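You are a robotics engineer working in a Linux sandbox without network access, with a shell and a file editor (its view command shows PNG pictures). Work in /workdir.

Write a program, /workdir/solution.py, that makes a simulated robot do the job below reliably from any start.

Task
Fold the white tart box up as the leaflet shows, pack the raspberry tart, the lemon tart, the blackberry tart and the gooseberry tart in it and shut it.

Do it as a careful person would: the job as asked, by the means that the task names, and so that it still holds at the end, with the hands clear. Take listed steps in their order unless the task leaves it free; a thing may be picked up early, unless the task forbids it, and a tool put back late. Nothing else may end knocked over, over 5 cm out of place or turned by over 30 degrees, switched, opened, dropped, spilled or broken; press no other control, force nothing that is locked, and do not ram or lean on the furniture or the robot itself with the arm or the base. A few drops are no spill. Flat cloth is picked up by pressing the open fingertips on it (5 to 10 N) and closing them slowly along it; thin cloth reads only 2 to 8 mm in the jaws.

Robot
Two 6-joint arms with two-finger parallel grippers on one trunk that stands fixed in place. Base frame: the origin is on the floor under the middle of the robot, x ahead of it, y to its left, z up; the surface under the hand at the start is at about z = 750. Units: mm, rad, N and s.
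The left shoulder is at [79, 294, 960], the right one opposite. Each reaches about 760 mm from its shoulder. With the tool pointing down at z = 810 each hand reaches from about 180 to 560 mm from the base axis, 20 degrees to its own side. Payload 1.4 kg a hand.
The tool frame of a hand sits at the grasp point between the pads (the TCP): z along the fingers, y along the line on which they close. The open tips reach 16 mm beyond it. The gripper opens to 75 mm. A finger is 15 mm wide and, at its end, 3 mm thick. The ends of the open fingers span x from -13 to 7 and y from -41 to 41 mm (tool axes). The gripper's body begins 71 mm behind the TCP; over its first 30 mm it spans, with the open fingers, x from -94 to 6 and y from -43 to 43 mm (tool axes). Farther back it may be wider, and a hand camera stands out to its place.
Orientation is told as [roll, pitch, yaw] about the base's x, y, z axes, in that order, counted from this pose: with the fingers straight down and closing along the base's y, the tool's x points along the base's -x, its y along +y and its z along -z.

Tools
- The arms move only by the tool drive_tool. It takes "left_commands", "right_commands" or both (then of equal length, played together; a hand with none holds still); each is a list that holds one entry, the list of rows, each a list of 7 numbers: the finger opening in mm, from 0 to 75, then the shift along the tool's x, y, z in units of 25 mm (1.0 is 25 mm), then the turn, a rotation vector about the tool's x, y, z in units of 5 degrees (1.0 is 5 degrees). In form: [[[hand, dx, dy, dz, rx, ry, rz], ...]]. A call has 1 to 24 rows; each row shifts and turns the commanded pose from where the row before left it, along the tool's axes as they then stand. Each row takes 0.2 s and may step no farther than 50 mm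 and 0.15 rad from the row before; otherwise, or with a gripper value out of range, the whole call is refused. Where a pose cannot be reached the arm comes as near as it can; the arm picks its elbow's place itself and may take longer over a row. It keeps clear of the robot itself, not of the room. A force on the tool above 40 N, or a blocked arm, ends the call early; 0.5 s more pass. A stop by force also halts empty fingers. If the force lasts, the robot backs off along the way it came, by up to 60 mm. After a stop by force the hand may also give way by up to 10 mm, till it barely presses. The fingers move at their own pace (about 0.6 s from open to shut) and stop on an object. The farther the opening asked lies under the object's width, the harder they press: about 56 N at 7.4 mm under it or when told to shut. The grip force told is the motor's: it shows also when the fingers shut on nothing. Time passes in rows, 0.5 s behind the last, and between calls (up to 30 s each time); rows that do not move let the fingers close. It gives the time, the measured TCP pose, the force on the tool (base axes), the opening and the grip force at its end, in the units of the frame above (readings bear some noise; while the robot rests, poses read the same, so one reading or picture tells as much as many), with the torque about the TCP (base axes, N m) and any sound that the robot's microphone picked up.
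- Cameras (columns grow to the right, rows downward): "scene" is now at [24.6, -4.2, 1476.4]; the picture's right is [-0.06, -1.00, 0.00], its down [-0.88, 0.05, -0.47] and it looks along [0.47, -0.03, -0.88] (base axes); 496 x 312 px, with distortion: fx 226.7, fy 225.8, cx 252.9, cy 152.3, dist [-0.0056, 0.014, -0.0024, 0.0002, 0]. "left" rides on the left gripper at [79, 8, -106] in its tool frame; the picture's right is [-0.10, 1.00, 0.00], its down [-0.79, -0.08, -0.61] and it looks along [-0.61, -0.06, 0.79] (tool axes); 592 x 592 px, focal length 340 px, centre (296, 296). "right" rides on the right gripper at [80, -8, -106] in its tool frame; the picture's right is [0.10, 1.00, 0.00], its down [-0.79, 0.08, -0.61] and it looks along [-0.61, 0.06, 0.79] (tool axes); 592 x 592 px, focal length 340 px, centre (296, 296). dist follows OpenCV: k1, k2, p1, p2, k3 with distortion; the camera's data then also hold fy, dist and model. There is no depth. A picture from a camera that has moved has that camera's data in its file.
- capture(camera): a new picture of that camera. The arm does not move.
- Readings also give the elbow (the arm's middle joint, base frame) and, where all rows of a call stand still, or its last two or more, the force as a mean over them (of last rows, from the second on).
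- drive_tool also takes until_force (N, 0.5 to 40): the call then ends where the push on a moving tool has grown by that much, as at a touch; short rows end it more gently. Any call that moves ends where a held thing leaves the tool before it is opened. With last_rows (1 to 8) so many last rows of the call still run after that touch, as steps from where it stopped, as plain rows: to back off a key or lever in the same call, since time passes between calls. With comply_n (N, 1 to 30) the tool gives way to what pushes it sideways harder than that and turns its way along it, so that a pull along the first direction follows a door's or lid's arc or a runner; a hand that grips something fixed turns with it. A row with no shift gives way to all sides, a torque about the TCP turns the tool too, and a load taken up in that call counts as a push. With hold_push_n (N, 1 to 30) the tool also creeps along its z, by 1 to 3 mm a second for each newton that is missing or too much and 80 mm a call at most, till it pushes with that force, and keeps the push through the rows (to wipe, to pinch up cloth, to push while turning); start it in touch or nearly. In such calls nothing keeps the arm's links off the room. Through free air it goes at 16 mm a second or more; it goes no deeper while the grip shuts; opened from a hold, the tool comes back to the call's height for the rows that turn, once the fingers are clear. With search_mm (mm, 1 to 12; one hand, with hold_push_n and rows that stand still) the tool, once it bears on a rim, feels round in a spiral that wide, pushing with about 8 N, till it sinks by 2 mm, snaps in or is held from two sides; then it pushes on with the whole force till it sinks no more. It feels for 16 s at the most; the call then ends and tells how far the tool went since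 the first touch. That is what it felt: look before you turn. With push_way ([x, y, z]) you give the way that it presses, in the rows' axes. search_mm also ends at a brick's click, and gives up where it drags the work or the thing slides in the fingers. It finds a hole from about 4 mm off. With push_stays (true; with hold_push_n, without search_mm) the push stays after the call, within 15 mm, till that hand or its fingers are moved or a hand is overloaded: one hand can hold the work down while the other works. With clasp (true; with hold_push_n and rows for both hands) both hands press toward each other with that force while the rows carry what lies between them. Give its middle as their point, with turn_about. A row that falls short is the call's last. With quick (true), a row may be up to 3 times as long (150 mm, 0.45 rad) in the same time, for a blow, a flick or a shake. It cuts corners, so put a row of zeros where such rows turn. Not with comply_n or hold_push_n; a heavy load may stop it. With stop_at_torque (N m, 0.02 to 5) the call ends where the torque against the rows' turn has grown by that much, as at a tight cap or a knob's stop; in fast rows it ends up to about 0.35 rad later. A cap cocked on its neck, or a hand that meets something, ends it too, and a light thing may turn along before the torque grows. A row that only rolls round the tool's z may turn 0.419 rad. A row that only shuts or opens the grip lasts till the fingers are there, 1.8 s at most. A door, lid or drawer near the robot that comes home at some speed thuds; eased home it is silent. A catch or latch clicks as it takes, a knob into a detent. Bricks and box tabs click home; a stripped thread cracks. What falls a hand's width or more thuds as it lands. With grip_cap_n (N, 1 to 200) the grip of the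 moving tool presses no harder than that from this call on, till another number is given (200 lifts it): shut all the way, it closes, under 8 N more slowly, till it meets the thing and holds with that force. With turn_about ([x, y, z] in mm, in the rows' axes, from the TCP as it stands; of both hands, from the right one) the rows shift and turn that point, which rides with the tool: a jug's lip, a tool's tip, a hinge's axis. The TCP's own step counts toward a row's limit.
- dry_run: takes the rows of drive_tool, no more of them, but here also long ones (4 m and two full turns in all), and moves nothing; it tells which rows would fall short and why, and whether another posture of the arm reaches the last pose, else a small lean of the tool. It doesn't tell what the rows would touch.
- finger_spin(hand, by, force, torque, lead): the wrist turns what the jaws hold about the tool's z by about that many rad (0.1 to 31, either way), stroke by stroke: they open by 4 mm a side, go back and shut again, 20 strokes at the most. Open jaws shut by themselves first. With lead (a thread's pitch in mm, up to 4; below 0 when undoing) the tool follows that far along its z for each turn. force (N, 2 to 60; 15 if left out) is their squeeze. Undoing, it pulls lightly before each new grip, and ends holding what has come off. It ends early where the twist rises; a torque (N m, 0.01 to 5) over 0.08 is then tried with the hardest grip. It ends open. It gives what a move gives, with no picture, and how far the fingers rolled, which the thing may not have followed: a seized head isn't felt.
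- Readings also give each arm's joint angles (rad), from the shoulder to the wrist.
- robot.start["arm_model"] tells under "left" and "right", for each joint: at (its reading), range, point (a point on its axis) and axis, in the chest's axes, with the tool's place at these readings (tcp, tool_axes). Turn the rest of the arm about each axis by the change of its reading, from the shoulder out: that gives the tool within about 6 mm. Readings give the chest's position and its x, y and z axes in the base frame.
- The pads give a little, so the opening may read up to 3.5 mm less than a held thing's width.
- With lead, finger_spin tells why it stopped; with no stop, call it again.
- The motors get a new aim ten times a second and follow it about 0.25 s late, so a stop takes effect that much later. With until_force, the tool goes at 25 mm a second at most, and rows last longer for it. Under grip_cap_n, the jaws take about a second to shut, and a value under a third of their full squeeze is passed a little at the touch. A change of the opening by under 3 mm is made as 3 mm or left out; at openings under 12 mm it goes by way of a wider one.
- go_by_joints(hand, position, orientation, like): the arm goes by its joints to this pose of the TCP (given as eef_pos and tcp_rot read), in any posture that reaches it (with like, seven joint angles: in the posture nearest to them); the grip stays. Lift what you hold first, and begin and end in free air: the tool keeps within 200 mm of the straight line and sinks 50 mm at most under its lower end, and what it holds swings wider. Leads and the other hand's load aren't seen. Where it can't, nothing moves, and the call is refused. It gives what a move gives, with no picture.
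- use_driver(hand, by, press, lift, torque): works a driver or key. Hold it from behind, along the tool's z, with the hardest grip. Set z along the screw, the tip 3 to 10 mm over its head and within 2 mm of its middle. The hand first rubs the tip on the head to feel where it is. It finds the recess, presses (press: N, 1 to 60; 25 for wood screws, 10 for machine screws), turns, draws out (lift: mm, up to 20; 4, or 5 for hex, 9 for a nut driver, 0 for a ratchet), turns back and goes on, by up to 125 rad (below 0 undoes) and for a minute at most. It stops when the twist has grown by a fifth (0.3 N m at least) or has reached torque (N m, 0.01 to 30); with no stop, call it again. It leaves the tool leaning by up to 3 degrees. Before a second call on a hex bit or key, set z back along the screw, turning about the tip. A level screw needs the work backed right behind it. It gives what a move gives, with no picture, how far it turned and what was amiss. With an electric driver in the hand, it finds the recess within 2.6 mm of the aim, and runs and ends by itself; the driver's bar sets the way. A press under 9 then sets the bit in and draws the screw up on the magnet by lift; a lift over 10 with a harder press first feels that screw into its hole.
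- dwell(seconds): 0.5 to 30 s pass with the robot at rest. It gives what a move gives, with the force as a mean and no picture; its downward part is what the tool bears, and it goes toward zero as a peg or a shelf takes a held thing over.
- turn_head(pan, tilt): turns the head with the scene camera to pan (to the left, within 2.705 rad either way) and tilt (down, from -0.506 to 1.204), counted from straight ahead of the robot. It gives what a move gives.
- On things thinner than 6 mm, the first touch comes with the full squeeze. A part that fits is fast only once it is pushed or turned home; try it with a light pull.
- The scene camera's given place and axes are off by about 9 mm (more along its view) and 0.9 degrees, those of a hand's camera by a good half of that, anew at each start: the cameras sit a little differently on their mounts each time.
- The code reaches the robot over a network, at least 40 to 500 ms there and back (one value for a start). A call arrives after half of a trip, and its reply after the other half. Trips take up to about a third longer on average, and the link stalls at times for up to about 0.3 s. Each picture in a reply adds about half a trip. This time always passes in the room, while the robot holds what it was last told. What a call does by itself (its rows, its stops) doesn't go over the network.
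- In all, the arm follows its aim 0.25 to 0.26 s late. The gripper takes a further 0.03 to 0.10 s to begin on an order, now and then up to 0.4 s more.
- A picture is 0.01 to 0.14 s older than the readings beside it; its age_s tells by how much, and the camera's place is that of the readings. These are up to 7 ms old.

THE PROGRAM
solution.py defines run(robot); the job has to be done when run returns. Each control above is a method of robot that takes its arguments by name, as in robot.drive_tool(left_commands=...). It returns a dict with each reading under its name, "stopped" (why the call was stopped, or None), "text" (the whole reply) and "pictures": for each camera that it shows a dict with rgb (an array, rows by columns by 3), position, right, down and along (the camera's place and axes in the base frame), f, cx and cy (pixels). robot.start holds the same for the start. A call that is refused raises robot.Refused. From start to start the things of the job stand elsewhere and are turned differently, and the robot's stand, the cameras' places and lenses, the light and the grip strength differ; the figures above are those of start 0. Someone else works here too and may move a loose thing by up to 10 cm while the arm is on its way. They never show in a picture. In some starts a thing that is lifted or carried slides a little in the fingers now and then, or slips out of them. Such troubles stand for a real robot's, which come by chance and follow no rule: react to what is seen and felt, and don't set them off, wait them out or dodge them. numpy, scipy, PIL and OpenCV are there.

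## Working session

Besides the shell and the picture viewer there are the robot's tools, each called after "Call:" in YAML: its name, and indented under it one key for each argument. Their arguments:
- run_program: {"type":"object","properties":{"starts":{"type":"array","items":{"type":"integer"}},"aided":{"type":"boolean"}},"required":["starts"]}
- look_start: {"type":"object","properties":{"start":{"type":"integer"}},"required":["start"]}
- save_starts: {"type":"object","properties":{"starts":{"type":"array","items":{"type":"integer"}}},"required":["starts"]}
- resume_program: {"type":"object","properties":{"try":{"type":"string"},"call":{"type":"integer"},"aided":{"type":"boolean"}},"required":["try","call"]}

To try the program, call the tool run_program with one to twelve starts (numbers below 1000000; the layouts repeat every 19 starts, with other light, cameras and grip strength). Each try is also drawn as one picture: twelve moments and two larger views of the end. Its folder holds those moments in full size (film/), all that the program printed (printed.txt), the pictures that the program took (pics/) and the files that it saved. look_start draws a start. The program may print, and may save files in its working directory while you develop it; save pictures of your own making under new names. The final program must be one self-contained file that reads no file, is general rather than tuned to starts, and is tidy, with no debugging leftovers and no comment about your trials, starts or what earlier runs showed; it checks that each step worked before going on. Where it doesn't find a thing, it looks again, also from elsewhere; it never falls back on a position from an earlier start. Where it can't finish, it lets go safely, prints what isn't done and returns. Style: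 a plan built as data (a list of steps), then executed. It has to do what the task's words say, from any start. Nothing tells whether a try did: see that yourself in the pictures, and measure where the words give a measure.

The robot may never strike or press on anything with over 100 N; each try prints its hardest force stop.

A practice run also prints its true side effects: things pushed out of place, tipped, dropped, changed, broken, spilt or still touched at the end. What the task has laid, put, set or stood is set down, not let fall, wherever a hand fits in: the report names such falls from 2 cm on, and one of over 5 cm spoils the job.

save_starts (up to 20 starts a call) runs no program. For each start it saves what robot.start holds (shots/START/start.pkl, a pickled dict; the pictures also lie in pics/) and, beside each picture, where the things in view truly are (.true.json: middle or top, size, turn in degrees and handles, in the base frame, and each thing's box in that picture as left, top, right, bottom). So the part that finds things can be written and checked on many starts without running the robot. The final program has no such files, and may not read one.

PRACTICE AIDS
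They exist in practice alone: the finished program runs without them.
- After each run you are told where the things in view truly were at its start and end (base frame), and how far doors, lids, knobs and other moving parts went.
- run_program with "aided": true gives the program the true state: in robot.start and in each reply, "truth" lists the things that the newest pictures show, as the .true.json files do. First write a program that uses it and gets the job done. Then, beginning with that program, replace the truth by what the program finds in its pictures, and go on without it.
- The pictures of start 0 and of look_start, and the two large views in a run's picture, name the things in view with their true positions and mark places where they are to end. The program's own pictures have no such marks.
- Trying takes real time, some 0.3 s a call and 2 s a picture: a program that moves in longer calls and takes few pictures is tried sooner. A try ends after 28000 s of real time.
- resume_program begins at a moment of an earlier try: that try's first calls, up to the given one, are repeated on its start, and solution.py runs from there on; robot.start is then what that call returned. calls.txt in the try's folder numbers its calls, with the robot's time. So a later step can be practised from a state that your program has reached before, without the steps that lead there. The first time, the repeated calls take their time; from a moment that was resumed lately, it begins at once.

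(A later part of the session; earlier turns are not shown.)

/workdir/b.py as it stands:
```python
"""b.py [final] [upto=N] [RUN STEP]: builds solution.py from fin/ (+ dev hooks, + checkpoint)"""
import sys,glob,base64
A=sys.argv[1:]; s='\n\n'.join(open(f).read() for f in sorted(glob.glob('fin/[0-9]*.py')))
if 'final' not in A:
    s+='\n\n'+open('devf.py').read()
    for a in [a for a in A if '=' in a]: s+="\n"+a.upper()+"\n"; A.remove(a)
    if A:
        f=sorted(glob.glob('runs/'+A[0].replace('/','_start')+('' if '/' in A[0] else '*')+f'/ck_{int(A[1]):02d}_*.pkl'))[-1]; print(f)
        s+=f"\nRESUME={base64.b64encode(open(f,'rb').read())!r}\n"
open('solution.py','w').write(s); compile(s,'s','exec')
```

```bash
cd /workdir; sed -n '/^# -* the tarts\|^# -* packing/,/^# -* shutting\|^# -* the lid$/p' fin/8_steps.py | head -230; grep -n '^# ---' fin/8_steps.py
```

```text
# ---------------------------------------------------------------- the tarts

SLOTS = {"raspberry": (34, -36), "lemon": (-34, -36), "blackberry": (34, 32), "gooseberry": (-34, 32)}
TART_LEANS = (0, 10, 20, 28, 36)
TART_GRIP, TART_JAWS = 2.5, 46  # The jaws stop at this force, and in any case at this opening.
OVER_WALL, SHUTTING_PLACE = 67, (410, -130, 0)


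def at_tart(middle, yaw, lean, width):
    """The fingers on both sides of a tart's rim."""
    rotation = attitude(yaw, lean)
    return Pose(np.r_[middle[:2], RIM] + rotation @ [3, 0, 10], rotation, width)


def tart_options(rig, middle, others, width):
    """Ways to stand round a tart, clear of the card and of the other tarts; the details are the leans."""
    choices = list(product(range(0, 360, 15), TART_LEANS))
    poses = [at_tart(middle, yaw, lean, width) for yaw, lean in choices]
    balls = np.array([pose.balls() for pose in poses])
    gaps = np.minimum(rig.shape.gap(balls + [0, 0, 5, 0]), rig.shape.gap(balls + [0, 0, 25, 0]))
    for other in others:
        beside_it = np.maximum(np.linalg.norm(balls[..., :2] - other[:2], axis=-1) - TART_RADIUS, 0)
        gaps = np.minimum(gaps, (np.hypot(beside_it, np.maximum(balls[..., 2] - RIM - 2, 0)) - balls[..., 3]).min(-1))
    return [Option(hand, max(0, 9 - gap) + lean / 10, [pose.but(shift=OVER_WALL * EZ), pose], lean)
            for (_, lean), pose, gap in zip(choices, poses, gaps) for hand in HANDS if gap > -1]


def pick_options(rig, name):
    """Ways to take a tart where it is, each with all that speaks against it."""
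    tarts = {other: rig.box.local(middle) for other, middle in rig.all_tarts().items()}
    middle = tarts.pop(name)
    options = tart_options(rig, middle, tarts.values(), 74) or tart_options(rig, middle, tarts.values(), 62)
    if not options:
        raise Trouble(f"there is no room round the {name} tart")
    outward = middle - rig.box.local(rig.sheet.origin)
    outward /= np.linalg.norm(outward[:2])
    high = rig.comfort([rig.box], [option._replace(poses=option.poses[:1]) for option in options], 5)[0]
    comfort = np.minimum(high, rig.comfort([rig.box], options, -30)[0])
    return [option._replace(cost=option.cost + AT_EASE - min(room, AT_EASE)
                            + 6 * abs(np.prod(outward @ option.poses[1].rotation @ [[0, 1], [1, 0], [0, 0]])))
            for option, room in zip(options, comfort)]


def place_options(rig, name, picks):
    """Ways to set a tart in its place, each burdened with the best way to take it with that hand and lean."""
    others = [rig.packed.get(other, np.r_[SLOTS[other], RIM]) for other in SLOTS
              if other in rig.packed or list(SLOTS).index(other) < list(SLOTS).index(name)]
    shifts = plan_grid((0, 0), 8, 2, RIM).reshape(-1, 3)
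    spots = shifts + np.r_[SLOTS[name], 0]
    crowding = sum(np.maximum(0, 66 - np.linalg.norm(spots - other, axis=1)) ** 2 for other in others)
    spot = spots[(crowding + 0.4 * (shifts ** 2).sum(1)).argmin()]
    burden = {(option.hand, option.detail): option.cost for option in sorted(picks, key=lambda option: -option.cost)}
    return [option._replace(cost=option.cost + burden[option.hand, option.detail])
            for option in tart_options(rig, spot, others, 62) if burden.get((option.hand, option.detail), np.inf) < 30]


def route(pick, place, width=TART_JAWS):
    """The way of a tart: low over the table, and just over the wall near the box."""
    poses = [pick.toward(place, share) for share in np.linspace(0, 1, 12)]
    return [pose.but(width=width, shift=EZ * np.interp(np.abs(pose.tip[:2]).max(), (140, 180), (OVER_WALL, 34)))
            for pose in poses]


def best_route(rig, name):
    picks = pick_options(rig, name)
    places = place_options(rig, name, picks)
    if not places:
        raise Trouble(f"the {name} tart is out of reach")
    options = []
    for i in np.argsort(-rig.worth([rig.box], places)[0])[:12]:
        place = places[i]
        alike = sorted((pick for pick in picks if (pick.hand, pick.detail) == (place.hand, place.detail)),
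                       key=lambda pick: pick.cost)[:8]
        for pick in alike:
            way = route(pick.poses[1], place.poses[1])
            turning = np.linalg.norm(rotvec(way[0].rotation.T @ way[-1].rotation))
            gap = rig.shape.gap(np.array([pose.but(width=55).balls() for pose in way])).min()
            options.append(Option(place.hand, place.cost + pick.cost - alike[0].cost + turning + 2 * max(0, 12 - gap),
                                  way + place.poses[1:], (pick.poses[1], place.poses[1])))
    return options[rig.worth([rig.box], options, -20)[0].argmax()]


def spot_tarts(rig, hand, near):
    """The tarts that a hand's camera sees about this point, in the box frame as that hand has it."""
    view, offset = rig.view(hand), rig.arms[hand].offset
    discs = [disc._replace(middle=disc.middle + offset)
             for disc in find_discs(view, rig.box.world(near) - offset, 130, TABLE + RIM - offset[2], 0.35)]
    return {name: rig.box.local(middle) for name, middle in name_tarts(discs, rig.all_tarts()).items()}


def follow_tart(rig, hand, name):
    """Looks at a tart from above; says how far it is from where it was thought to be."""
    middle = rig.box.local(rig.tarts[name])
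    seen = spot_tarts(rig, hand, middle).get(name)
    if seen is None:
        raise Trouble(f"the {name} tart is not where it should be")
    rig.tarts[name] = rig.box.world(seen)
    if np.abs(seen[:2] - SLOTS[name]).max() < 16:
        rig.packed[name] = seen
    return (seen - middle) * [1, 1, 0]


def holds_tart(rig, hand, least=0.6):
    return rig.width(hand) < 55 and rig.reply[hand + "_gripper_force"] > least


def make_ready(rig):
    """Slides the box to where the tarts can be set in and, if one place serves for both, the lid be shut."""
    find_tarts(rig, rig.survey())
    demands = [place_options(rig, name, pick_options(rig, name)) for name in FILLINGS if name not in rig.packed]
    demands = [options for options in demands if options]
    place = best_place(rig, demands + lid_demands(rig), SHUTTING_PLACE, 0.03, BASE)
    if min(rig.worth([place], options).max() for options in demands) < 5:
        place = best_place(rig, demands, SHUTTING_PLACE, 0.02, BASE)
    bring(rig, place)


def pack(rig, name):
    """Takes a tart gently by its rim and sets it in its place in the box."""
    rig.tarts[name] = rig.all_tarts()[name]
    rig.packed.pop(name, None)
    find_tarts(rig, rig.survey())
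    rig.inspect({})
    hand, _, _, (pick, place) = best_route(rig, name)
    rig.park(OTHER[hand])
    rig.travel(hand, pick.but(shift=(OVER_WALL + 15) * EZ))
    for height, most in ((50, 25), (24, 12)):
        shift = follow_tart(rig, hand, name)
        if name in rig.packed:
            return
        if np.linalg.norm(shift) > most:
            raise Trouble(f"the {name} tart has moved")
        pick = pick.but(shift=shift)
        rig.go(hand, pick.but(shift=height * EZ), speed=10, rest=1)
    rig.settle(hand, within=3)
    rig.go(hand, pick, speed=6, rest=1)
    rig.go(hand, pick.but(width=pick.width - 6), rest=1, cap=TART_GRIP)
    rig.go(hand, pick.but(width=TART_JAWS), rest=14)
    if not holds_tart(rig, hand, 1.3):
        rig.go(hand, pick.but(width=TART_JAWS - 3), rest=8)
    if not holds_tart(rig, hand, 1.0):
        raise Trouble(f"the {name} tart is not in the jaws")
    carry_tart(rig, hand, name, pick, place)
    follow_tart(rig, hand, name)
    if name not in rig.packed:
        raise Trouble(f"the {name} tart is not in its place")


def carry_tart(rig, hand, name, pick, place):
    """Takes the tart in the jaws to the box; if that goes wrong while it is still held, it is put back."""
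    arm, way, box = rig.arms[hand], route(pick, place, rig.goal(hand).width), rig.box
    arm.holding = True
    try:
        rig.go(hand, way[0], speed=7)
        rig.go(hand, *way, speed=16, spin=5, rest=1)
        if not rig.glance(hand):
            lookout = choose(rig, [Option(hand, -rise / 3, [pose.but(shift=rise * EZ)])
                                   for pose in way[:-4:-1] for rise in (20, 55)]).poses[0]
            rig.go(hand, lookout, speed=12, rest=1)
            rig.sight(hand, 110, 25)
            rig.go(hand, lookout, way[-1], speed=12)
        set_down(rig, hand, place)
    except Trouble:
        rig.pause(2)
        if arm.holding and holds_tart(rig, hand):
            way = [pose.seen_from(rig.box, box) for pose in way]
            reached = np.argmin([np.linalg.norm(pose.tip - rig.goal(hand).tip) for pose in way])
            rig.go(hand, *way[reached::-1], speed=16, spin=5)
            set_down(rig, hand, pick.seen_from(rig.box, box))
        raise
    finally:
        rig.tarts[name] = rig.box.world(np.r_[rig.goal(hand).tip[:2], RIM])


def set_down(rig, hand, pose):
    """Lowers the tart in the jaws to this pose, lets it go and rises."""
    held = pose.but(width=rig.goal(hand).width)
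    rig.go(hand, held.but(shift=(rig.goal(hand).tip[2] - pose.tip[2]) * EZ), held.but(shift=30 * EZ), speed=8, rest=1)
    rig.settle(hand, within=4)
    rig.go(hand, held.but(shift=8 * EZ), speed=6)
    rig.arms[hand].holding = False
    rig.go(hand, held, speed=3, rest=2)
    rig.go(hand, pose.but(width=62), rest=8)
    rig.go(hand, pose.but(width=62, shift=(OVER_WALL + 15) * EZ), speed=10, rest=1, cap=200)


def check_tarts(rig):
    """Looks into the box once more; a tart that is not seen in its place is seen to."""
    rig.inspect({})
    lookouts = [Option(hand, lean / 10, [at_tart(np.zeros(2), yaw, lean, 75).but(shift=130 * EZ)])
                for hand, yaw, lean in product(HANDS, range(0, 360, 30), TART_LEANS)]
    hand, _, (pose,), _ = choose(rig, [option for option in lookouts if rig.shape.gap(option.poses[0].balls()) > 25])
    rig.park(OTHER[hand])
    rig.travel(hand, pose)
    seen = spot_tarts(rig, hand, np.zeros(3))
    for name in FILLINGS:
        if name not in seen or np.abs(seen[name][:2] - SLOTS[name]).max() > 20:
            pack(rig, name)


# ---------------------------------------------------------------- the lid
1:# ---------------------------------------------------------------- getting ready
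96:# ---------------------------------------------------------------- the sides
266:# ---------------------------------------------------------------- the front and back walls
411:# ---------------------------------------------------------------- the lid's wings and flap
523:# ---------------------------------------------------------------- the tarts
723:# ---------------------------------------------------------------- the lid
```

```bash
cd /workdir; n=$(grep -n 'not in the jaws' runs/128_start57/log.txt | head -1 | cut -d: -f1); sed -n "$((n-9)),$((n+1))p" runs/128_start57/log.txt | cut -c1-200 | sed -E 's/ (FBe|FFe|NBe|NFe|IW|WT|FW|FS|NS|BW|FL|LID|NW|FWg)-?[0-9]+//g'; echo; ./TP 128_start73 16 | head -22 | cut -c1-170; grep -i 'fell\|fall\|slip' runs/128_start73/printed.txt runs/128_start73/calls.txt | head
```

```text
 #458 r g[-112,-311,180] e[-4,1,-2] w75.1 G0 F[2,0,2] B[404,-107,-9]
 #459 l g[-10,326,94] e[-1,0,0] w75.1 G0 F[-5,0,-1] B[404,-107,-9]
* spot_tarts g[-6,331]/[3,325,13] 
 #461 l g[-7,334,62] e[0,-1,-1] w75.1 G0 F[-1,-1,2] B[404,-107,-9]
* spot_tarts g[-6,332]/[3,325,13] 
 #463 l g[-7,335,36] e[-1,-1,0] w75.1 G0 F[-2,0,1] B[404,-107,-9]
 #464 l g[-7,335,12] e[0,0,0] w75.1 G0 F[0,-1,2] B[404,-107,-9]
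 #465 l g[-7,335,12] e[0,1,-1] w69.0 G0 F[-4,-1,2] B[404,-107,-9]
 #466 l g[-7,335,12] e[0,1,-1] w44.1 G0 F[-1,0,1] B[404,-107,-9]
!! pack the gooseberry tart: the gooseberry tart is not in the jaws
 #467 l g[-7,336,10] e[0,0,-1] w60.0 G0 F[-4,0,2] B[404,-107,-9]

== 16 pack the lemon tart #433 t1183 B[368,-107,6]
 #435 l g[-75,517,180] e[-1,-2,-1] w74.5 G0 F[2,0,1] B[368,-107,6]
= #436 scene r140 share0.86 len1588 moved[-3,-2,3] err[-4,0,4] cam[0,0,0] BW=18/32
* find_tarts r[-3,1] l[-6,0] b[-11,-1] g[-10,-1] sheet[456,118,14] 
 #437 r g[-94,-54,133] e[-3,-2,0] w75.1 G0 F[4,0,2] B[368,-107,6]
= #438 hand r45 share0.98 len1044 moved[2,2,-3] err[-3,2,1] cam[0,0,1]
* best_route left comfort4 cost1 z[0,0,-100] x[-71,-71,0] at[-36,-38,12] 
 #439 r g[-170,-277,180] e[0,0,0] w75.1 G0 F[-3,3,-2] B[368,-107,6]
 #440 l g[64,244,94] e[-3,-1,0] w74.5 G0 F[-5,3,-1] B[368,-107,6]
* spot_tarts l[65,249]/[65,250,13] b[155,174]/[162,175,13] g[72,166]/[77,164,13] 
 #442 l g[63,246,62] e[-3,-3,0] w74.5 G0 F[0,1,3] B[368,-107,6]
* spot_tarts l[64,248]/[65,250,13] b[154,174]/[162,175,13] g[72,166]/[77,164,13] 
 #444 l g[62,246,36] e[-2,-3,1] w74.5 G0 F[1,0,2] B[368,-107,6]
 #445 l g[62,246,36] e[0,-1,0] w74.5 G0 F[-3,0,1] B[368,-107,6]
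 #446 l g[62,246,12] e[-1,0,0] w74.5 G0 F[-3,0,2] B[368,-107,6]
 #447 l g[62,246,12] e[-1,-1,0] w67.7 G0 F[1,0,1] B[368,-107,6]
 #448 l g[62,246,12] e[-1,-1,0] w45.7 G3 F[0,0,2] B[368,-107,6]
 #449 l g[62,246,46] e[-1,0,0] w45.7 G3 F[1,0,-4] B[368,-107,6]
!#450 stopped in row 24 (left hand): the held thing left the tool; the commanded pose is now the measured one
 #451 l g[-36,-39,81] e[0,0,0] w41.8 G2 F[0,0,0] B[368,-107,6]
 #452 dwell B[368,-107,6]
!! pack the lemon tart: stopped in row 24 (left hand): the held thing left the tool; the commanded pose is now the measured one
```

```bash
cd /workdir; grep -n -B3 -A2 'left the tool' runs/1[0-2]*_start*/log.txt | grep -v '^--' | grep -v '!! ' | cut -c1-170 | sed -E 's/ (FBe|FFe|NBe|NFe|IW|WT|FW|FS|NS|BW|FL|LID|NW|FWg)-?[0-9]+//g; s/runs\///; s/\/log.txt//' | head -60; grep -c 'pack the' runs/1[0-2]*_start*/log.txt | awk -F: '{s+=$2} END{print s}'
```

```text
102_start14-21- #237 l g[0,163,56] e[0,3,-1] w50.2 G0 F[-2,0,3] B[378,-203,-9]
102_start14-22- #238 l g[0,133,49] e[1,2,0] w50.2 G0 F[-3,2,3] B[378,-203,-9]
102_start14-23- #239 l g[0,80,52] e[3,2,-3] w50.2 G1 F[-5,7,4] B[378,-203,-9]
102_start14:24:!#240 stopped in row 21 (left hand): the held thing left the tool; the commanded pose is now the measured one
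102_start14-25- #241 r g[0,-45,3] e[0,2,3] w0.0 G41 F[3,0,17] B[378,-203,-9]
102_start14-26- #243 l g[0,78,17] e[2,2,2] w28.9 G3 F[-6,10,5] B[378,-203,-9]
111_start5-233- #221 l g[0,162,56] e[1,0,-1] w49.8 G0 F[-3,0,3] B[400,-175,-9]
111_start5-234- #222 l g[0,132,49] e[0,0,0] w49.8 G0 F[-3,3,3] B[400,-175,-9]
111_start5-235- #223 l g[0,80,52] e[2,0,1] w49.9 G0 F[-3,5,1] B[400,-175,-9]
111_start5:236:!#224 stopped in row 21 (left hand): the held thing left the tool; the commanded pose is now the measured one
111_start5-237- #225 r g[0,-45,3] e[-2,1,1] w0.0 G43 F[4,-1,15] B[400,-175,-9]
111_start5-238- #227 l g[0,78,17] e[5,0,6] w28.5 G3 F[2,2,10] B[400,-175,-9]
114_start18-307- #283 l g[0,162,56] e[-1,-1,0] w50.2 G0 F[-1,-1,3] B[373,-184,-9]
114_start18-308- #284 l g[0,132,49] e[0,-1,0] w50.2 G0 F[-3,2,2] B[373,-184,-9]
114_start18-309- #285 l g[0,80,52] e[2,2,-1] w50.2 G1 F[-1,8,0] B[373,-184,-9]
114_start18:310:!#286 stopped in row 21 (left hand): the held thing left the tool; the commanded pose is now the measured one
114_start18-311- #287 r g[0,-45,3] e[-3,-1,1] w0.0 G40 F[-4,0,17] B[373,-184,-9]
114_start18-312- #289 l g[0,78,17] e[2,3,6] w29.0 G4 F[1,4,9] B[373,-184,-9]
114_start4-252- #241 l g[0,162,56] e[-1,1,-2] w50.6 G0 F[-1,1,3] B[395,-118,11]
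114_start4-253- #242 l g[0,132,49] e[1,1,0] w50.6 G0 F[0,2,4] B[395,-118,11]
114_start4-254- #243 l g[0,80,52] e[3,1,0] w50.6 G1 F[0,6,-3] B[395,-118,11]
114_start4:255:!#244 stopped in row 21 (left hand): the held thing left the tool; the commanded pose is now the measured one
114_start4-256- #245 r g[0,-45,3] e[0,-1,0] w0.0 G45 F[3,-2,13] B[395,-118,11]
114_start4-257- #247 l g[0,78,17] e[5,1,5] w29.0 G4 F[0,3,8] B[395,-118,11]
114_start6-251- #236 l g[0,162,56] e[0,0,-1] w50.3 G0 F[-1,2,3] B[370,-186,5]
114_start6-252- #237 l g[0,132,49] e[0,-1,1] w50.3 G0 F[-2,3,2] B[370,-186,5]
114_start6-253- #238 l g[0,80,52] e[2,1,0] w50.3 G1 F[-3,7,2] B[370,-186,5]
114_start6:254:!#239 stopped in row 21 (left hand): the held thing left the tool; the commanded pose is now the measured one
114_start6:255:!#240 stopped in row 1 (left hand): the held thing left the tool; the commanded pose is now the measured one
114_start6-256- #241 l g[0,78,17] e[4,1,4] w28.5 G3 F[1,2,8] B[370,-186,5]
114_start6-257- #243 r g[0,-45,3] e[1,1,2] w0.0 G43 F[-1,0,17] B[370,-186,5]
114_start8-272- #255 l g[0,162,56] e[-2,1,-1] w50.2 G0 F[-3,0,3] B[384,-180,-10]
114_start8-273- #256 l g[0,132,49] e[-2,0,0] w50.2 G0 F[-4,2,3] B[384,-180,-10]
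114_start8-274- #257 l g[0,80,52] e[0,0,4] w50.2 G1 F[-2,4,-1] B[384,-180,-10]
114_start8:275:!#258 stopped in row 21 (left hand): the held thing left the tool; the commanded pose is now the measured one
114_start8-276- #259 r g[0,-45,3] e[2,1,1] w0.0 G40 F[-2,-1,13] B[384,-180,-10]
114_start8-277- #261 l g[0,78,17] e[3,-2,7] w29.2 G3 F[-5,7,8] B[384,-180,-10]
115_start10-265- #247 l g[0,162,56] e[0,1,-2] w50.0 G0 F[-3,1,3] B[371,-189,-11]
115_start10-266- #248 l g[0,132,49] e[0,1,0] w50.0 G0 F[-4,3,3] B[371,-189,-11]
115_start10-267- #249 l g[0,80,52] e[4,1,2] w50.1 G1 F[-3,6,0] B[371,-189,-11]
115_start10:268:!#250 stopped in row 21 (left hand): the held thing left the tool; the commanded pose is now the measured one
115_start10-269- #251 r g[0,-45,3] e[-2,1,1] w0.0 G44 F[-5,-2,16] B[371,-189,-11]
115_start10-270- #253 l g[0,78,17] e[6,-4,6] w28.8 G3 F[-2,7,8] B[371,-189,-11]
115_start15-289- #274 l g[0,163,56] e[-2,1,-1] w50.4 G0 F[-1,0,2] B[377,-201,-17]
115_start15-290- #275 l g[0,132,49] e[-1,0,1] w50.4 G0 F[-5,0,3] B[377,-201,-17]
115_start15-291- #276 l g[0,80,52] e[1,1,1] w50.4 G0 F[-3,4,0] B[377,-201,-17]
115_start15:292:!#277 stopped in row 21 (left hand): the held thing left the tool; the commanded pose is now the measured one
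115_start15-293- #278 r g[0,-45,3] e[-1,-2,2] w0.0 G41 F[1,-2,17] B[377,-201,-17]
115_start15-294- #280 l g[0,78,17] e[3,-2,8] w29.9 G2 F[-5,6,7] B[377,-201,-17]
115_start15-415- #386 r g[-74,-215,96] e[-1,-1,0] w75.0 G0 F[0,1,2] B[378,-148,-1]
115_start15-416- #387 r g[-74,-240,3] e[-5,0,1] w74.8 G0 F[-3,2,11] B[377,-163,-1]z800
115_start15-417- #388 r g[-74,-240,3] e[-4,0,0] w74.6 G0 F[-2,6,23] B[377,-163,-1]z800
115_start15:418:!#390 stopped in row 18 (right hand): the held thing left the tool; the commanded pose is now the measured one
115_start15-419- #392 r g[-46,-240,5] e[-36,0,13] w20.4 G18 F[-1,1,29] B[380,-159,2]z799
115_start15-420- #393 dwell B[380,-159,2]z799
115_start3-243- #228 l g[0,163,56] e[-2,1,0] w50.1 G0 F[-1,0,3] B[386,-176,-8]
115_start3-244- #229 l g[0,133,49] e[-2,0,1] w50.1 G0 F[-4,2,4] B[386,-176,-8]
115_start3-245- #230 l g[0,80,52] e[0,0,3] w50.4 G0 F[-4,5,2] B[386,-176,-8]
115_start3:246:!#231 stopped in row 21 (left hand): the held thing left the tool; the commanded pose is now the measured one
115_start3:247:!#232 stopped in row 1 (left hand): the held thing left the tool; the commanded pose is now the measured one
187
```

```bash
cd /workdir; for f in runs/1[0-2]*_start*/log.txt; do grep -B4 -A1 '^!! pack.*left the tool' $f | cut -c1-150 | sed -E 's/ (FBe|FFe|NBe|NFe|IW|WT|FW|FS|NS|BW|FL|LID|NW|FWg)-?[0-9]+//g' | sed "s|^|${f:5:11} |"; done; cat runs/1[0-2]*_start*/log.txt | grep -c '^== .*pack the'; grep -E '^ *(449|450|451|452|453)\b' runs/128_start73/calls.txt | cut -c1-400; cat runs/128_start73/printed.txt | tail -8 | cut -c1-400
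```

```text
118_start56  #551 r g[-16,268,46] e[0,0,-3] w47.5 G1 F[2,2,-3] B[347,-138,-1]
118_start56 !#552 stopped in row 23 (right hand): the held thing left the tool; the commanded pose is now the measured one
118_start56  #553 r g[-37,38,75] e[0,0,0] w42.4 G0 F[1,0,0] B[347,-138,-1]
118_start56  #554 dwell B[347,-138,-1]
118_start56 !! pack the gooseberry tart: stopped in row 23 (right hand): the held thing left the tool; the commanded pose is now the measured one
118_start56  #555 r g[-37,38,75] e[0,0,0] w59.4 G0 F[0,0,0] B[347,-138,-1]
128_start73  #449 l g[62,246,46] e[-1,0,0] w45.7 G3 F[1,0,-4] B[368,-107,6]
128_start73 !#450 stopped in row 24 (left hand): the held thing left the tool; the commanded pose is now the measured one
128_start73  #451 l g[-36,-39,81] e[0,0,0] w41.8 G2 F[0,0,0] B[368,-107,6]
128_start73  #452 dwell B[368,-107,6]
128_start73 !! pack the lemon tart: stopped in row 24 (left hand): the held thing left the tool; the commanded pose is now the measured one
128_start73  #453 l g[-38,-37,79] e[0,-1,0] w59.9 G0 F[0,0,2] B[368,-107,6]
154
449 1218.7 s drive_tool
450 1225.1 s drive_tool
451 1226.4 s go_by_joints
452 1229.0 s dwell
453 1230.5 s drive_tool
pack the lemon tart: stopped in row 24 (left hand): the held thing left the tool; the commanded pose is now the measured one
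The box is folded, packed and shut.
```

```bash
cd /workdir; python3 b.py tries=99; time Q=1 python3 dry.py 128/60 6 9 2>&1 | tail -20 | cut -c1-200
```

```text
8 !! The box is folded, packed and shut.
 cpu 4
real	0m4.761s
user	0m4.569s
sys	0m0.403s
```

Call:
run_program:
  starts: [60,62,74,58,76,78,83,84,86,88,91,94]
  aided: true

```text
start 60: the program ran to its end; ended at 1430 s after 525 calls; force stops 0; side effects: none; picture: runs/129_start60/film.png
truly, at the start (base frame, mm): white tart box middle [463.0, -73.0, 751.0], turned 161.0 degrees; raspberry tart middle [415.0, 320.0, 763.0], turned -170.0 degrees; white tart box inside top [463.0, -75.0, 753.0], turned 161.0 degrees; lemon tart middle [331.0, 304.0, 763.0], turned -170.0 degrees; blackberry tart middle [431.0, 235.0, 763.0], turned -170.0 degrees; gooseberry tart middle [346.0, 219.0, 763.0], turned -170.0 degrees; white tart box right side middle [359.0, -36.0, 751.0], turned to 0.0 degrees (shut 90.0, open 0.0); white tart box right back ear middle [320.0, -146.0, 751.0], turned to 0.0 degrees (shut 90.0, open 0.0); small baking sheet middle [381.0, 270.0, 755.0], turned -170.0 degrees; white tart box right front ear middle [398.0, 74.0, 751.0], turned to -0.0 degrees (shut 90.0, open 0.0); white tart box back wall middle [425.0, -183.0, 751.0], turned to -0.0 degrees (shut 90.0, open 0.0); white tart box right lid wing middle [291.0, -257.0, 751.0], turned to 0.0 degrees (shut 90.0, open 0.0); white tart box front wall middle [502.0, 36.0, 751.0], turned to -0.0 degrees (shut 90.0, open 0.0); white tart box wall top middle [511.0, 63.0, 751.0], turned to -0.0 degrees (shut 90.0, open 0.0); white tart box inner wall middle [521.0, 88.0, 751.0], turned to 0.0 degrees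 (shut 90.0, open 0.0); white tart box lid middle [388.0, -288.0, 751.0], turned to 0.0 degrees (shut 90.0, open 0.0)
truly, at the end (base frame, mm): white tart box middle [421.0, -131.0, 751.0], turned 174.0 degrees; raspberry tart middle [450.0, -169.0, 762.0], turned -168.0 degrees; white tart box inside top [421.0, -132.0, 753.0], turned 174.0 degrees; lemon tart middle [387.0, -166.0, 762.0], turned -167.0 degrees; blackberry tart middle [458.0, -113.0, 762.0], turned 178.0 degrees; gooseberry tart middle [396.0, -87.0, 762.0], turned -167.0 degrees; white tart box right back ear middle [354.0, -213.0, 775.0], turned to 89.5 degrees (shut 90.0, open 0.0); small baking sheet middle [381.0, 270.0, 755.0], turned -170.0 degrees; white tart box back wall middle [412.0, -223.0, 776.0], turned to 87.6 degrees (shut 90.0, open 0.0); white tart box right lid wing middle [342.0, -127.0, 778.0], turned to 97.0 degrees (shut 90.0, open 0.0); white tart box left back ear middle [471.0, -224.0, 776.0], turned to 89.5 degrees (shut 90.0, open 0.0); white tart box right side middle [336.0, -122.0, 776.0], turned to 91.2 degrees (shut 90.0, open 0.0); white tart box lid middle [421.0, -138.0, 797.0], turned to 94.4 degrees (shut 90.0, open 0.0); white tart box left lid wing middle [499.0, -143.0, 778.0], turned to 99.0 degrees (shut 90.0, open 0.0); white tart box left side middle [507.0, -139.0, 776.0], turned to 90.5 degrees (shut 90.0, open 0.0); white tart box wall top middle [430.0, -42.0, 801.0], turned to 80.5 degrees (shut 90.0, open 0.0)
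truly, parts that move: white tart box right side turns from 90 (shut) to 0 (open) degrees: 0 at the start, 0 to 147.2 on the way, 91.2 at the end; white tart box right back ear turns from 90 (shut) to 0 (open) degrees: 0 at the start, -26.7 to 148.4 on the way, 89.5 at the end; white tart box right front ear turns from 90 (shut) to 0 (open) degrees: -0 at the start, -26.3 to 139.6 on the way, 89.6 at the end; white tart box back wall turns from 90 (shut) to 0 (open) degrees: -0 at the start, -2.2 to 90.5 on the way, 87.6 at the end; white tart box right lid wing turns from 90 (shut) to 0 (open) degrees: 0 at the start, 0 to 163.1 on the way, 97 at the end; white tart box front wall turns from 90 (shut) to 0 (open) degrees: -0 at the start, -3.1 to 90.6 on the way, 89.5 at the end; white tart box wall top turns from 90 (shut) to 0 (open) degrees: -0 at the start, -0.2 to 112.5 on the way, 80.5 at the end; white tart box inner wall turns from 90 (shut) to 0 (open) degrees: 0 at the start, 0 to 109.2 on the way, 98.5 at the end
The box is folded, packed and shut.

start 62: the program ran to its end; ended at 1824 s after 615 calls; force stops 3, the hardest at 45 N; side effects: none; picture: runs/129_start62/film.png
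truly, at the start (base frame, mm): white tart box middle [442.0, -164.0, 751.0], turned 163.0 degrees; raspberry tart middle [537.0, 98.0, 763.0], turned 66.0 degrees; white tart box inside top [442.0, -166.0, 753.0], turned 163.0 degrees; lemon tart middle [571.0, 177.0, 763.0], turned 66.0 degrees; blackberry tart middle [458.0, 132.0, 763.0], turned 66.0 degrees; gooseberry tart middle [492.0, 211.0, 763.0], turned 66.0 degrees; white tart box right side middle [336.0, -132.0, 751.0], turned to 0.0 degrees (shut 90.0, open 0.0); white tart box right back ear middle [302.0, -242.0, 751.0], turned to 0.0 degrees (shut 90.0, open 0.0); small baking sheet middle [515.0, 155.0, 755.0], turned 66.0 degrees; white tart box right front ear middle [371.0, -19.0, 751.0], turned to -0.0 degrees (shut 90.0, open 0.0); white tart box back wall middle [408.0, -275.0, 751.0], turned to -0.0 degrees (shut 90.0, open 0.0); white tart box front wall middle [477.0, -53.0, 751.0], turned to -0.0 degrees (shut 90.0, open 0.0); white tart box inner wall middle [493.0, 0.0, 751.0], turned to 0.0 degrees (shut 90.0, open 0.0); white tart box right lid wing middle [278.0, -355.0, 751.0], turned to 0.0 degrees (shut 90.0, open 0.0); white tart box wall top middle [485.0, -26.0, 751.0], turned to -0.0 degrees (shut 90.0, open 0.0); white tart box lid middle [375.0, -381.0, 751.0], turned to 0.0 degrees (shut 90.0, open 0.0)
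truly, at the end (base frame, mm): white tart box middle [434.0, -84.0, 751.0], turned 167.0 degrees; raspberry tart middle [463.0, -127.0, 762.0], turned 83.0 degrees; white tart box inside top [434.0, -86.0, 753.0], turned 167.0 degrees; lemon tart middle [397.0, -124.0, 762.0], turned 84.0 degrees; blackberry tart middle [477.0, -57.0, 762.0], turned 66.0 degrees; gooseberry tart middle [412.0, -49.0, 762.0], turned 68.0 degrees; white tart box right back ear middle [357.0, -157.0, 775.0], turned to 89.5 degrees (shut 90.0, open 0.0); white tart box back wall middle [413.0, -175.0, 776.0], turned to 87.5 degrees (shut 90.0, open 0.0); white tart box left back ear middle [471.0, -184.0, 776.0], turned to 89.5 degrees (shut 90.0, open 0.0); white tart box right lid wing middle [355.0, -70.0, 779.0], turned to 95.1 degrees (shut 90.0, open 0.0); white tart box lid middle [433.0, -91.0, 798.0], turned to 94.1 degrees (shut 90.0, open 0.0); white tart box right side middle [351.0, -64.0, 776.0], turned to 91.4 degrees (shut 90.0, open 0.0); white tart box left lid wing middle [513.0, -108.0, 779.0], turned to 89.7 degrees (shut 90.0, open 0.0); white tart box left side middle [518.0, -105.0, 776.0], turned to 90.4 degrees (shut 90.0, open 0.0); small baking sheet middle [515.0, 155.0, 755.0], turned 66.0 degrees
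truly, parts that move: white tart box right side turns from 90 (shut) to 0 (open) degrees: 0 at the start, 0 to 147.9 on the way, 91.4 at the end; white tart box right back ear turns from 90 (shut) to 0 (open) degrees: 0 at the start, -27.8 to 149.8 on the way, 89.5 at the end; white tart box right front ear turns from 90 (shut) to 0 (open) degrees: -0 at the start, -27.8 to 138.7 on the way, 89.6 at the end; white tart box back wall turns from 90 (shut) to 0 (open) degrees: -0 at the start, -2.2 to 90.9 on the way, 87.5 at the end; white tart box front wall turns from 90 (shut) to 0 (open) degrees: -0 at the start, -1.2 to 90.6 on the way, 89.5 at the end; white tart box inner wall turns from 90 (shut) to 0 (open) degrees: 0 at the start, 0 to 107.8 on the way, 98.8 at the end; white tart box right lid wing turns from 90 (shut) to 0 (open) degrees: 0 at the start, 0 to 159.8 on the way, 95.1 at the end; white tart box wall top turns from 90 (shut) to 0 (open) degrees: -0 at the start, -0.2 to 110.4 on the way, 80.2 at the end
pack the raspberry tart: the raspberry tart has moved
The box is folded, packed and shut.

start 74: the program ran to its end; ended at 1685 s after 614 calls; force stops 0; side effects: none; picture: runs/129_start74/film.png
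truly, at the start (base frame, mm): white tart box middle [457.0, -79.0, 751.0], turned -172.0 degrees; raspberry tart middle [543.0, 308.0, 763.0], turned -175.0 degrees; white tart box inside top [457.0, -81.0, 753.0], turned -172.0 degrees; lemon tart middle [458.0, 300.0, 763.0], turned -175.0 degrees; blackberry tart middle [551.0, 222.0, 763.0], turned -175.0 degrees; gooseberry tart middle [465.0, 215.0, 763.0], turned -175.0 degrees; white tart box right front ear middle [330.0, 21.0, 751.0], turned to -0.0 degrees (shut 90.0, open 0.0); white tart box right side middle [347.0, -95.0, 751.0], turned to 0.0 degrees (shut 90.0, open 0.0); small baking sheet middle [504.0, 261.0, 755.0], turned -175.0 degrees; white tart box front wall middle [440.0, 36.0, 751.0], turned to -0.0 degrees (shut 90.0, open 0.0); white tart box right back ear middle [364.0, -210.0, 751.0], turned to 0.0 degrees (shut 90.0, open 0.0); white tart box inner wall middle [432.0, 91.0, 751.0], turned to 0.0 degrees (shut 90.0, open 0.0); white tart box wall top middle [436.0, 64.0, 751.0], turned to -0.0 degrees (shut 90.0, open 0.0); white tart box back wall middle [474.0, -194.0, 751.0], turned to -0.0 degrees (shut 90.0, open 0.0); white tart box left front ear middle [550.0, 53.0, 751.0], turned to -0.0 degrees (shut 90.0, open 0.0); white tart box left side middle [567.0, -63.0, 751.0], turned to 0.0 degrees (shut 90.0, open 0.0)
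truly, at the end (base frame, mm): white tart box middle [409.0, -97.0, 751.0], turned 161.0 degrees; raspberry tart middle [449.0, -151.0, 762.0], turned 172.0 degrees; white tart box inside top [409.0, -99.0, 753.0], turned 161.0 degrees; lemon tart middle [401.0, -132.0, 762.0], turned 150.0 degrees; blackberry tart middle [472.0, -83.0, 762.0], turned 151.0 degrees; gooseberry tart middle [423.0, -66.0, 762.0], turned 173.0 degrees; white tart box right back ear middle [325.0, -162.0, 775.0], turned to 89.5 degrees (shut 90.0, open 0.0); white tart box back wall middle [379.0, -185.0, 776.0], turned to 87.6 degrees (shut 90.0, open 0.0); white tart box left back ear middle [437.0, -200.0, 776.0], turned to 89.4 degrees (shut 90.0, open 0.0); small baking sheet middle [504.0, 261.0, 755.0], turned -175.0 degrees; white tart box lid middle [407.0, -104.0, 797.0], turned to 94.5 degrees (shut 90.0, open 0.0); white tart box right lid wing middle [333.0, -76.0, 778.0], turned to 98.1 degrees (shut 90.0, open 0.0); white tart box right side middle [328.0, -70.0, 776.0], turned to 91.4 degrees (shut 90.0, open 0.0); white tart box left lid wing middle [486.0, -128.0, 778.0], turned to 87.9 degrees (shut 90.0, open 0.0); white tart box left side middle [491.0, -125.0, 776.0], turned to 89.6 degrees (shut 90.0, open 0.0); white tart box right front ear middle [384.0, 5.0, 775.0], turned to 89.6 degrees (shut 90.0, open 0.0)
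truly, parts that move: white tart box right front ear turns from 90 (shut) to 0 (open) degrees: -0 at the start, -27.8 to 138.7 on the way, 89.6 at the end; white tart box right side turns from 90 (shut) to 0 (open) degrees: 0 at the start, 0 to 147.9 on the way, 91.4 at the end; white tart box front wall turns from 90 (shut) to 0 (open) degrees: -0 at the start, -3 to 90.5 on the way, 89.5 at the end; white tart box right back ear turns from 90 (shut) to 0 (open) degrees: 0 at the start, -27.8 to 149 on the way, 89.5 at the end; white tart box inner wall turns from 90 (shut) to 0 (open) degrees: 0 at the start, 0 to 108.7 on the way, 95.9 at the end; white tart box wall top turns from 90 (shut) to 0 (open) degrees: -0 at the start, -0.2 to 102.7 on the way, 83.2 at the end; white tart box back wall turns from 90 (shut) to 0 (open) degrees: -0 at the start, -2.4 to 90.5 on the way, 87.6 at the end; white tart box left front ear turns from 90 (shut) to 0 (open) degrees: -0 at the start, -38.1 to 136.8 on the way, 89.6 at the end
shut the lid: the flap is not inside the front wall
shut the lid: stopped in row 10 (right hand): the held thing left the tool; the commanded pose is now the measured one
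The box is folded, packed and shut.

start 58: the program ran to its end; ended at 1812 s after 616 calls; force stops 1, the hardest at 40 N; side effects: none; picture: runs/129_start58/film.png
truly, at the start (base frame, mm): white tart box middle [386.0, -235.0, 751.0], turned -152.0 degrees; raspberry tart middle [450.0, 44.0, 763.0], turned 65.0 degrees; white tart box inside top [387.0, -237.0, 753.0], turned -152.0 degrees; lemon tart middle [486.0, 122.0, 763.0], turned 65.0 degrees; blackberry tart middle [372.0, 80.0, 763.0], turned 65.0 degrees; gooseberry tart middle [408.0, 158.0, 763.0], turned 65.0 degrees; white tart box front wall middle [331.0, -133.0, 751.0], turned to -0.0 degrees (shut 90.0, open 0.0); white tart box wall top middle [318.0, -108.0, 751.0], turned to -0.0 degrees (shut 90.0, open 0.0); white tart box right side middle [288.0, -288.0, 751.0], turned to 0.0 degrees (shut 90.0, open 0.0); white tart box right front ear middle [233.0, -184.0, 751.0], turned to -0.0 degrees (shut 90.0, open 0.0); white tart box inner wall middle [305.0, -84.0, 751.0], turned to 0.0 degrees (shut 90.0, open 0.0); white tart box left side middle [484.0, -183.0, 751.0], turned to 0.0 degrees (shut 90.0, open 0.0); white tart box left front ear middle [429.0, -79.0, 751.0], turned to -0.0 degrees (shut 90.0, open 0.0); white tart box back wall middle [441.0, -338.0, 751.0], turned to -0.0 degrees (shut 90.0, open 0.0); white tart box right back ear middle [343.0, -390.0, 751.0], turned to 0.0 degrees (shut 90.0, open 0.0); white tart box left back ear middle [539.0, -285.0, 751.0], turned to 0.0 degrees (shut 90.0, open 0.0)
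truly, at the end (base frame, mm): white tart box middle [390.0, -145.0, 751.0], turned 166.0 degrees; white tart box back wall middle [367.0, -235.0, 776.0], turned to 87.6 degrees (shut 90.0, open 0.0); white tart box right lid wing middle [312.0, -130.0, 778.0], turned to 97.7 degrees (shut 90.0, open 0.0); white tart box right side middle [307.0, -124.0, 776.0], turned to 91.5 degrees (shut 90.0, open 0.0); white tart box lid middle [388.0, -152.0, 797.0], turned to 94.6 degrees (shut 90.0, open 0.0); white tart box left side middle [474.0, -166.0, 776.0], turned to 90.3 degrees (shut 90.0, open 0.0); small baking sheet middle [429.0, 101.0, 755.0], turned 65.0 degrees; white tart box right front ear middle [356.0, -45.0, 775.0], turned to 89.6 degrees (shut 90.0, open 0.0); white tart box wall top middle [411.0, -59.0, 801.0], turned to 80.3 degrees (shut 90.0, open 0.0); white tart box lid flap middle [409.0, -67.0, 774.0], turned to 85.2 degrees (shut 90.0, open 0.0); white tart box inner wall middle [410.0, -63.0, 777.0], turned to 98.7 degrees (shut 90.0, open 0.0); white tart box front wall middle [412.0, -56.0, 776.0], turned to 89.5 degrees (shut 90.0, open 0.0)
truly, parts that move: white tart box front wall turns from 90 (shut) to 0 (open) degrees: -0 at the start, -0.9 to 90.6 on the way, 89.5 at the end; white tart box wall top turns from 90 (shut) to 0 (open) degrees: -0 at the start, -0.2 to 106.3 on the way, 80.3 at the end; white tart box right side turns from 90 (shut) to 0 (open) degrees: 0 at the start, 0 to 149.1 on the way, 91.5 at the end; white tart box right front ear turns from 90 (shut) to 0 (open) degrees: -0 at the start, -31.5 to 138.5 on the way, 89.6 at the end; white tart box inner wall turns from 90 (shut) to 0 (open) degrees: 0 at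 the start, 0 to 110.5 on the way, 98.7 at the end; white tart box left side turns from 90 (shut) to 0 (open) degrees: 0 at the start, 0 to 149.4 on the way, 90.3 at the end; white tart box left front ear turns from 90 (shut) to 0 (open) degrees: -0 at the start, -33.3 to 135 on the way, 89.6 at the end; white tart box back wall turns from 90 (shut) to 0 (open) degrees: -0 at the start, -2.1 to 90.5 on the way, 87.6 at the end
stand one side up: stopped in row 24 (right hand): the force on the tool passed its limit at 40 N (the readings are from after the stop); the commanded pose is now the measured one
fold the flap in: the box is not where it should be
pack the raspberry tart: stopped in row 3 (right hand): the held thing left the tool; the commanded pose is now the measured one
The box is folded, packed and shut.

start 76: the program ran to its end; ended at 1996 s after 701 calls; force stops 0; side effects: tart raspberry broken; picture: runs/129_start76/film.png
truly, at the start (base frame, mm): white tart box middle [444.0, -156.0, 751.0], turned 166.0 degrees; raspberry tart middle [341.0, 183.0, 763.0], turned -32.0 degrees; white tart box inside top [444.0, -158.0, 753.0], turned 166.0 degrees; lemon tart middle [415.0, 138.0, 763.0], turned -32.0 degrees; blackberry tart middle [386.0, 256.0, 763.0], turned -32.0 degrees; gooseberry tart middle [460.0, 211.0, 763.0], turned -32.0 degrees; white tart box right side middle [336.0, -129.0, 751.0], turned to 0.0 degrees (shut 90.0, open 0.0); white tart box right front ear middle [365.0, -16.0, 751.0], turned to -0.0 degrees (shut 90.0, open 0.0); white tart box right back ear middle [309.0, -242.0, 751.0], turned to 0.0 degrees (shut 90.0, open 0.0); white tart box front wall middle [472.0, -44.0, 751.0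], turned to -0.0 degrees (shut 90.0, open 0.0); white tart box wall top middle [479.0, -17.0, 751.0], turned to -0.0 degrees (shut 90.0, open 0.0); white tart box back wall middle [416.0, -269.0, 751.0], turned to -0.0 degrees (shut 90.0, open 0.0); white tart box inner wall middle [486.0, 10.0, 751.0], turned to 0.0 degrees (shut 90.0, open 0.0); white tart box left side middle [552.0, -183.0, 751.0], turned to 0.0 degrees (shut 90.0, open 0.0); white tart box right lid wing middle [290.0, -356.0, 751.0], turned to 0.0 degrees (shut 90.0, open 0.0); white tart box left front ear middle [580.0, -69.0, 751.0], turned to -0.0 degrees (shut 90.0, open 0.0)
truly, at the end (base frame, mm): white tart box middle [407.0, -125.0, 751.0], turned -178.0 degrees; raspberry tart middle [440.0, -168.0, 762.0], turned -22.0 degrees; white tart box inside top [407.0, -126.0, 753.0], turned -178.0 degrees; lemon tart middle [368.0, -162.0, 762.0], turned -52.0 degrees; blackberry tart middle [439.0, -85.0, 762.0], turned -3.0 degrees; gooseberry tart middle [373.0, -78.0, 762.0], turned -9.0 degrees; white tart box right back ear middle [352.0, -215.0, 775.0], turned to 89.5 degrees (shut 90.0, open 0.0); white tart box back wall middle [411.0, -217.0, 776.0], turned to 87.6 degrees (shut 90.0, open 0.0); white tart box right lid wing middle [327.0, -132.0, 778.0], turned to 93.9 degrees (shut 90.0, open 0.0); small baking sheet middle [401.0, 197.0, 755.0], turned -32.0 degrees; white tart box right side middle [321.0, -128.0, 776.0], turned to 91.0 degrees (shut 90.0, open 0.0); white tart box left back ear middle [470.0, -211.0, 776.0], turned to 89.4 degrees (shut 90.0, open 0.0); white tart box lid middle [408.0, -132.0, 798.0], turned to 94.2 degrees (shut 90.0, open 0.0); white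 tart box left lid wing middle [486.0, -126.0, 779.0], turned to 98.7 degrees (shut 90.0, open 0.0); white tart box left side middle [494.0, -122.0, 776.0], turned to 89.6 degrees (shut 90.0, open 0.0); white tart box wall top middle [404.0, -36.0, 801.0], turned to 82.2 degrees (shut 90.0, open 0.0)
truly, parts that move: white tart box right side turns from 90 (shut) to 0 (open) degrees: 0 at the start, 0 to 148.6 on the way, 91 at the end; white tart box right front ear turns from 90 (shut) to 0 (open) degrees: -0 at the start, -29.4 to 139.3 on the way, 89.6 at the end; white tart box right back ear turns from 90 (shut) to 0 (open) degrees: 0 at the start, -30 to 148.7 on the way, 89.5 at the end; white tart box front wall turns from 90 (shut) to 0 (open) degrees: -0 at the start, -2.1 to 90.6 on the way, 89.5 at the end; white tart box wall top turns from 90 (shut) to 0 (open) degrees: -0 at the start, -0.2 to 111.6 on the way, 82.2 at the end; white tart box back wall turns from 90 (shut) to 0 (open) degrees: -0 at the start, -2.1 to 90.5 on the way, 87.6 at the end; white tart box inner wall turns from 90 (shut) to 0 (open) degrees: 0 at the start, 0 to 107.9 on the way, 96.9 at the end; white tart box left side turns from 90 (shut) to 0 (open) degrees: 0 at the start, 0 to 150.8 on the way, 89.6 at the end
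shut the lid: the flap is not inside the front wall
shut the lid: the near wing is not in the jaws
shut the lid: the flap is not inside the front wall
shut the lid: the flap is not inside the front wall
shut the lid: the flap is not inside the front wall
Not done: shut the lid

start 78: the program ran to its end; ended at 1646 s after 528 calls; force stops 1, the hardest at 40 N; side effects: none; picture: runs/129_start78/film.png
truly, at the start (base frame, mm): white tart box middle [430.0, -143.0, 751.0], turned 162.0 degrees; raspberry tart middle [474.0, 174.0, 763.0], turned 87.0 degrees; white tart box inside top [429.0, -145.0, 753.0], turned 162.0 degrees; lemon tart middle [478.0, 260.0, 763.0], turned 87.0 degrees; blackberry tart middle [388.0, 179.0, 763.0], turned 87.0 degrees; gooseberry tart middle [392.0, 265.0, 763.0], turned 87.0 degrees; small baking sheet middle [433.0, 219.0, 755.0], turned 87.0 degrees; white tart box right side middle [324.0, -110.0, 751.0], turned to 0.0 degrees (shut 90.0, open 0.0); white tart box right front ear middle [359.0, 2.0, 751.0], turned to -0.0 degrees (shut 90.0, open 0.0); white tart box inner wall middle [481.0, 20.0, 751.0], turned to 0.0 degrees (shut 90.0, open 0.0); white tart box right back ear middle [289.0, -220.0, 751.0], turned to 0.0 degrees (shut 90.0, open 0.0); white tart box front wall middle [465.0, -32.0, 751.0], turned to -0.0 degrees (shut 90.0, open 0.0); white tart box wall top middle [473.0, -6.0, 751.0], turned to -0.0 degrees (shut 90.0, open 0.0); white tart box back wall middle [395.0, -254.0, 751.0], turned to -0.0 degrees (shut 90.0, open 0.0); white tart box right lid wing middle [264.0, -333.0, 751.0], turned to 0.0 degrees (shut 90.0, open 0.0); white tart box left side middle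 [536.0, -177.0, 751.0], turned to 0.0 degrees (shut 90.0, open 0.0)
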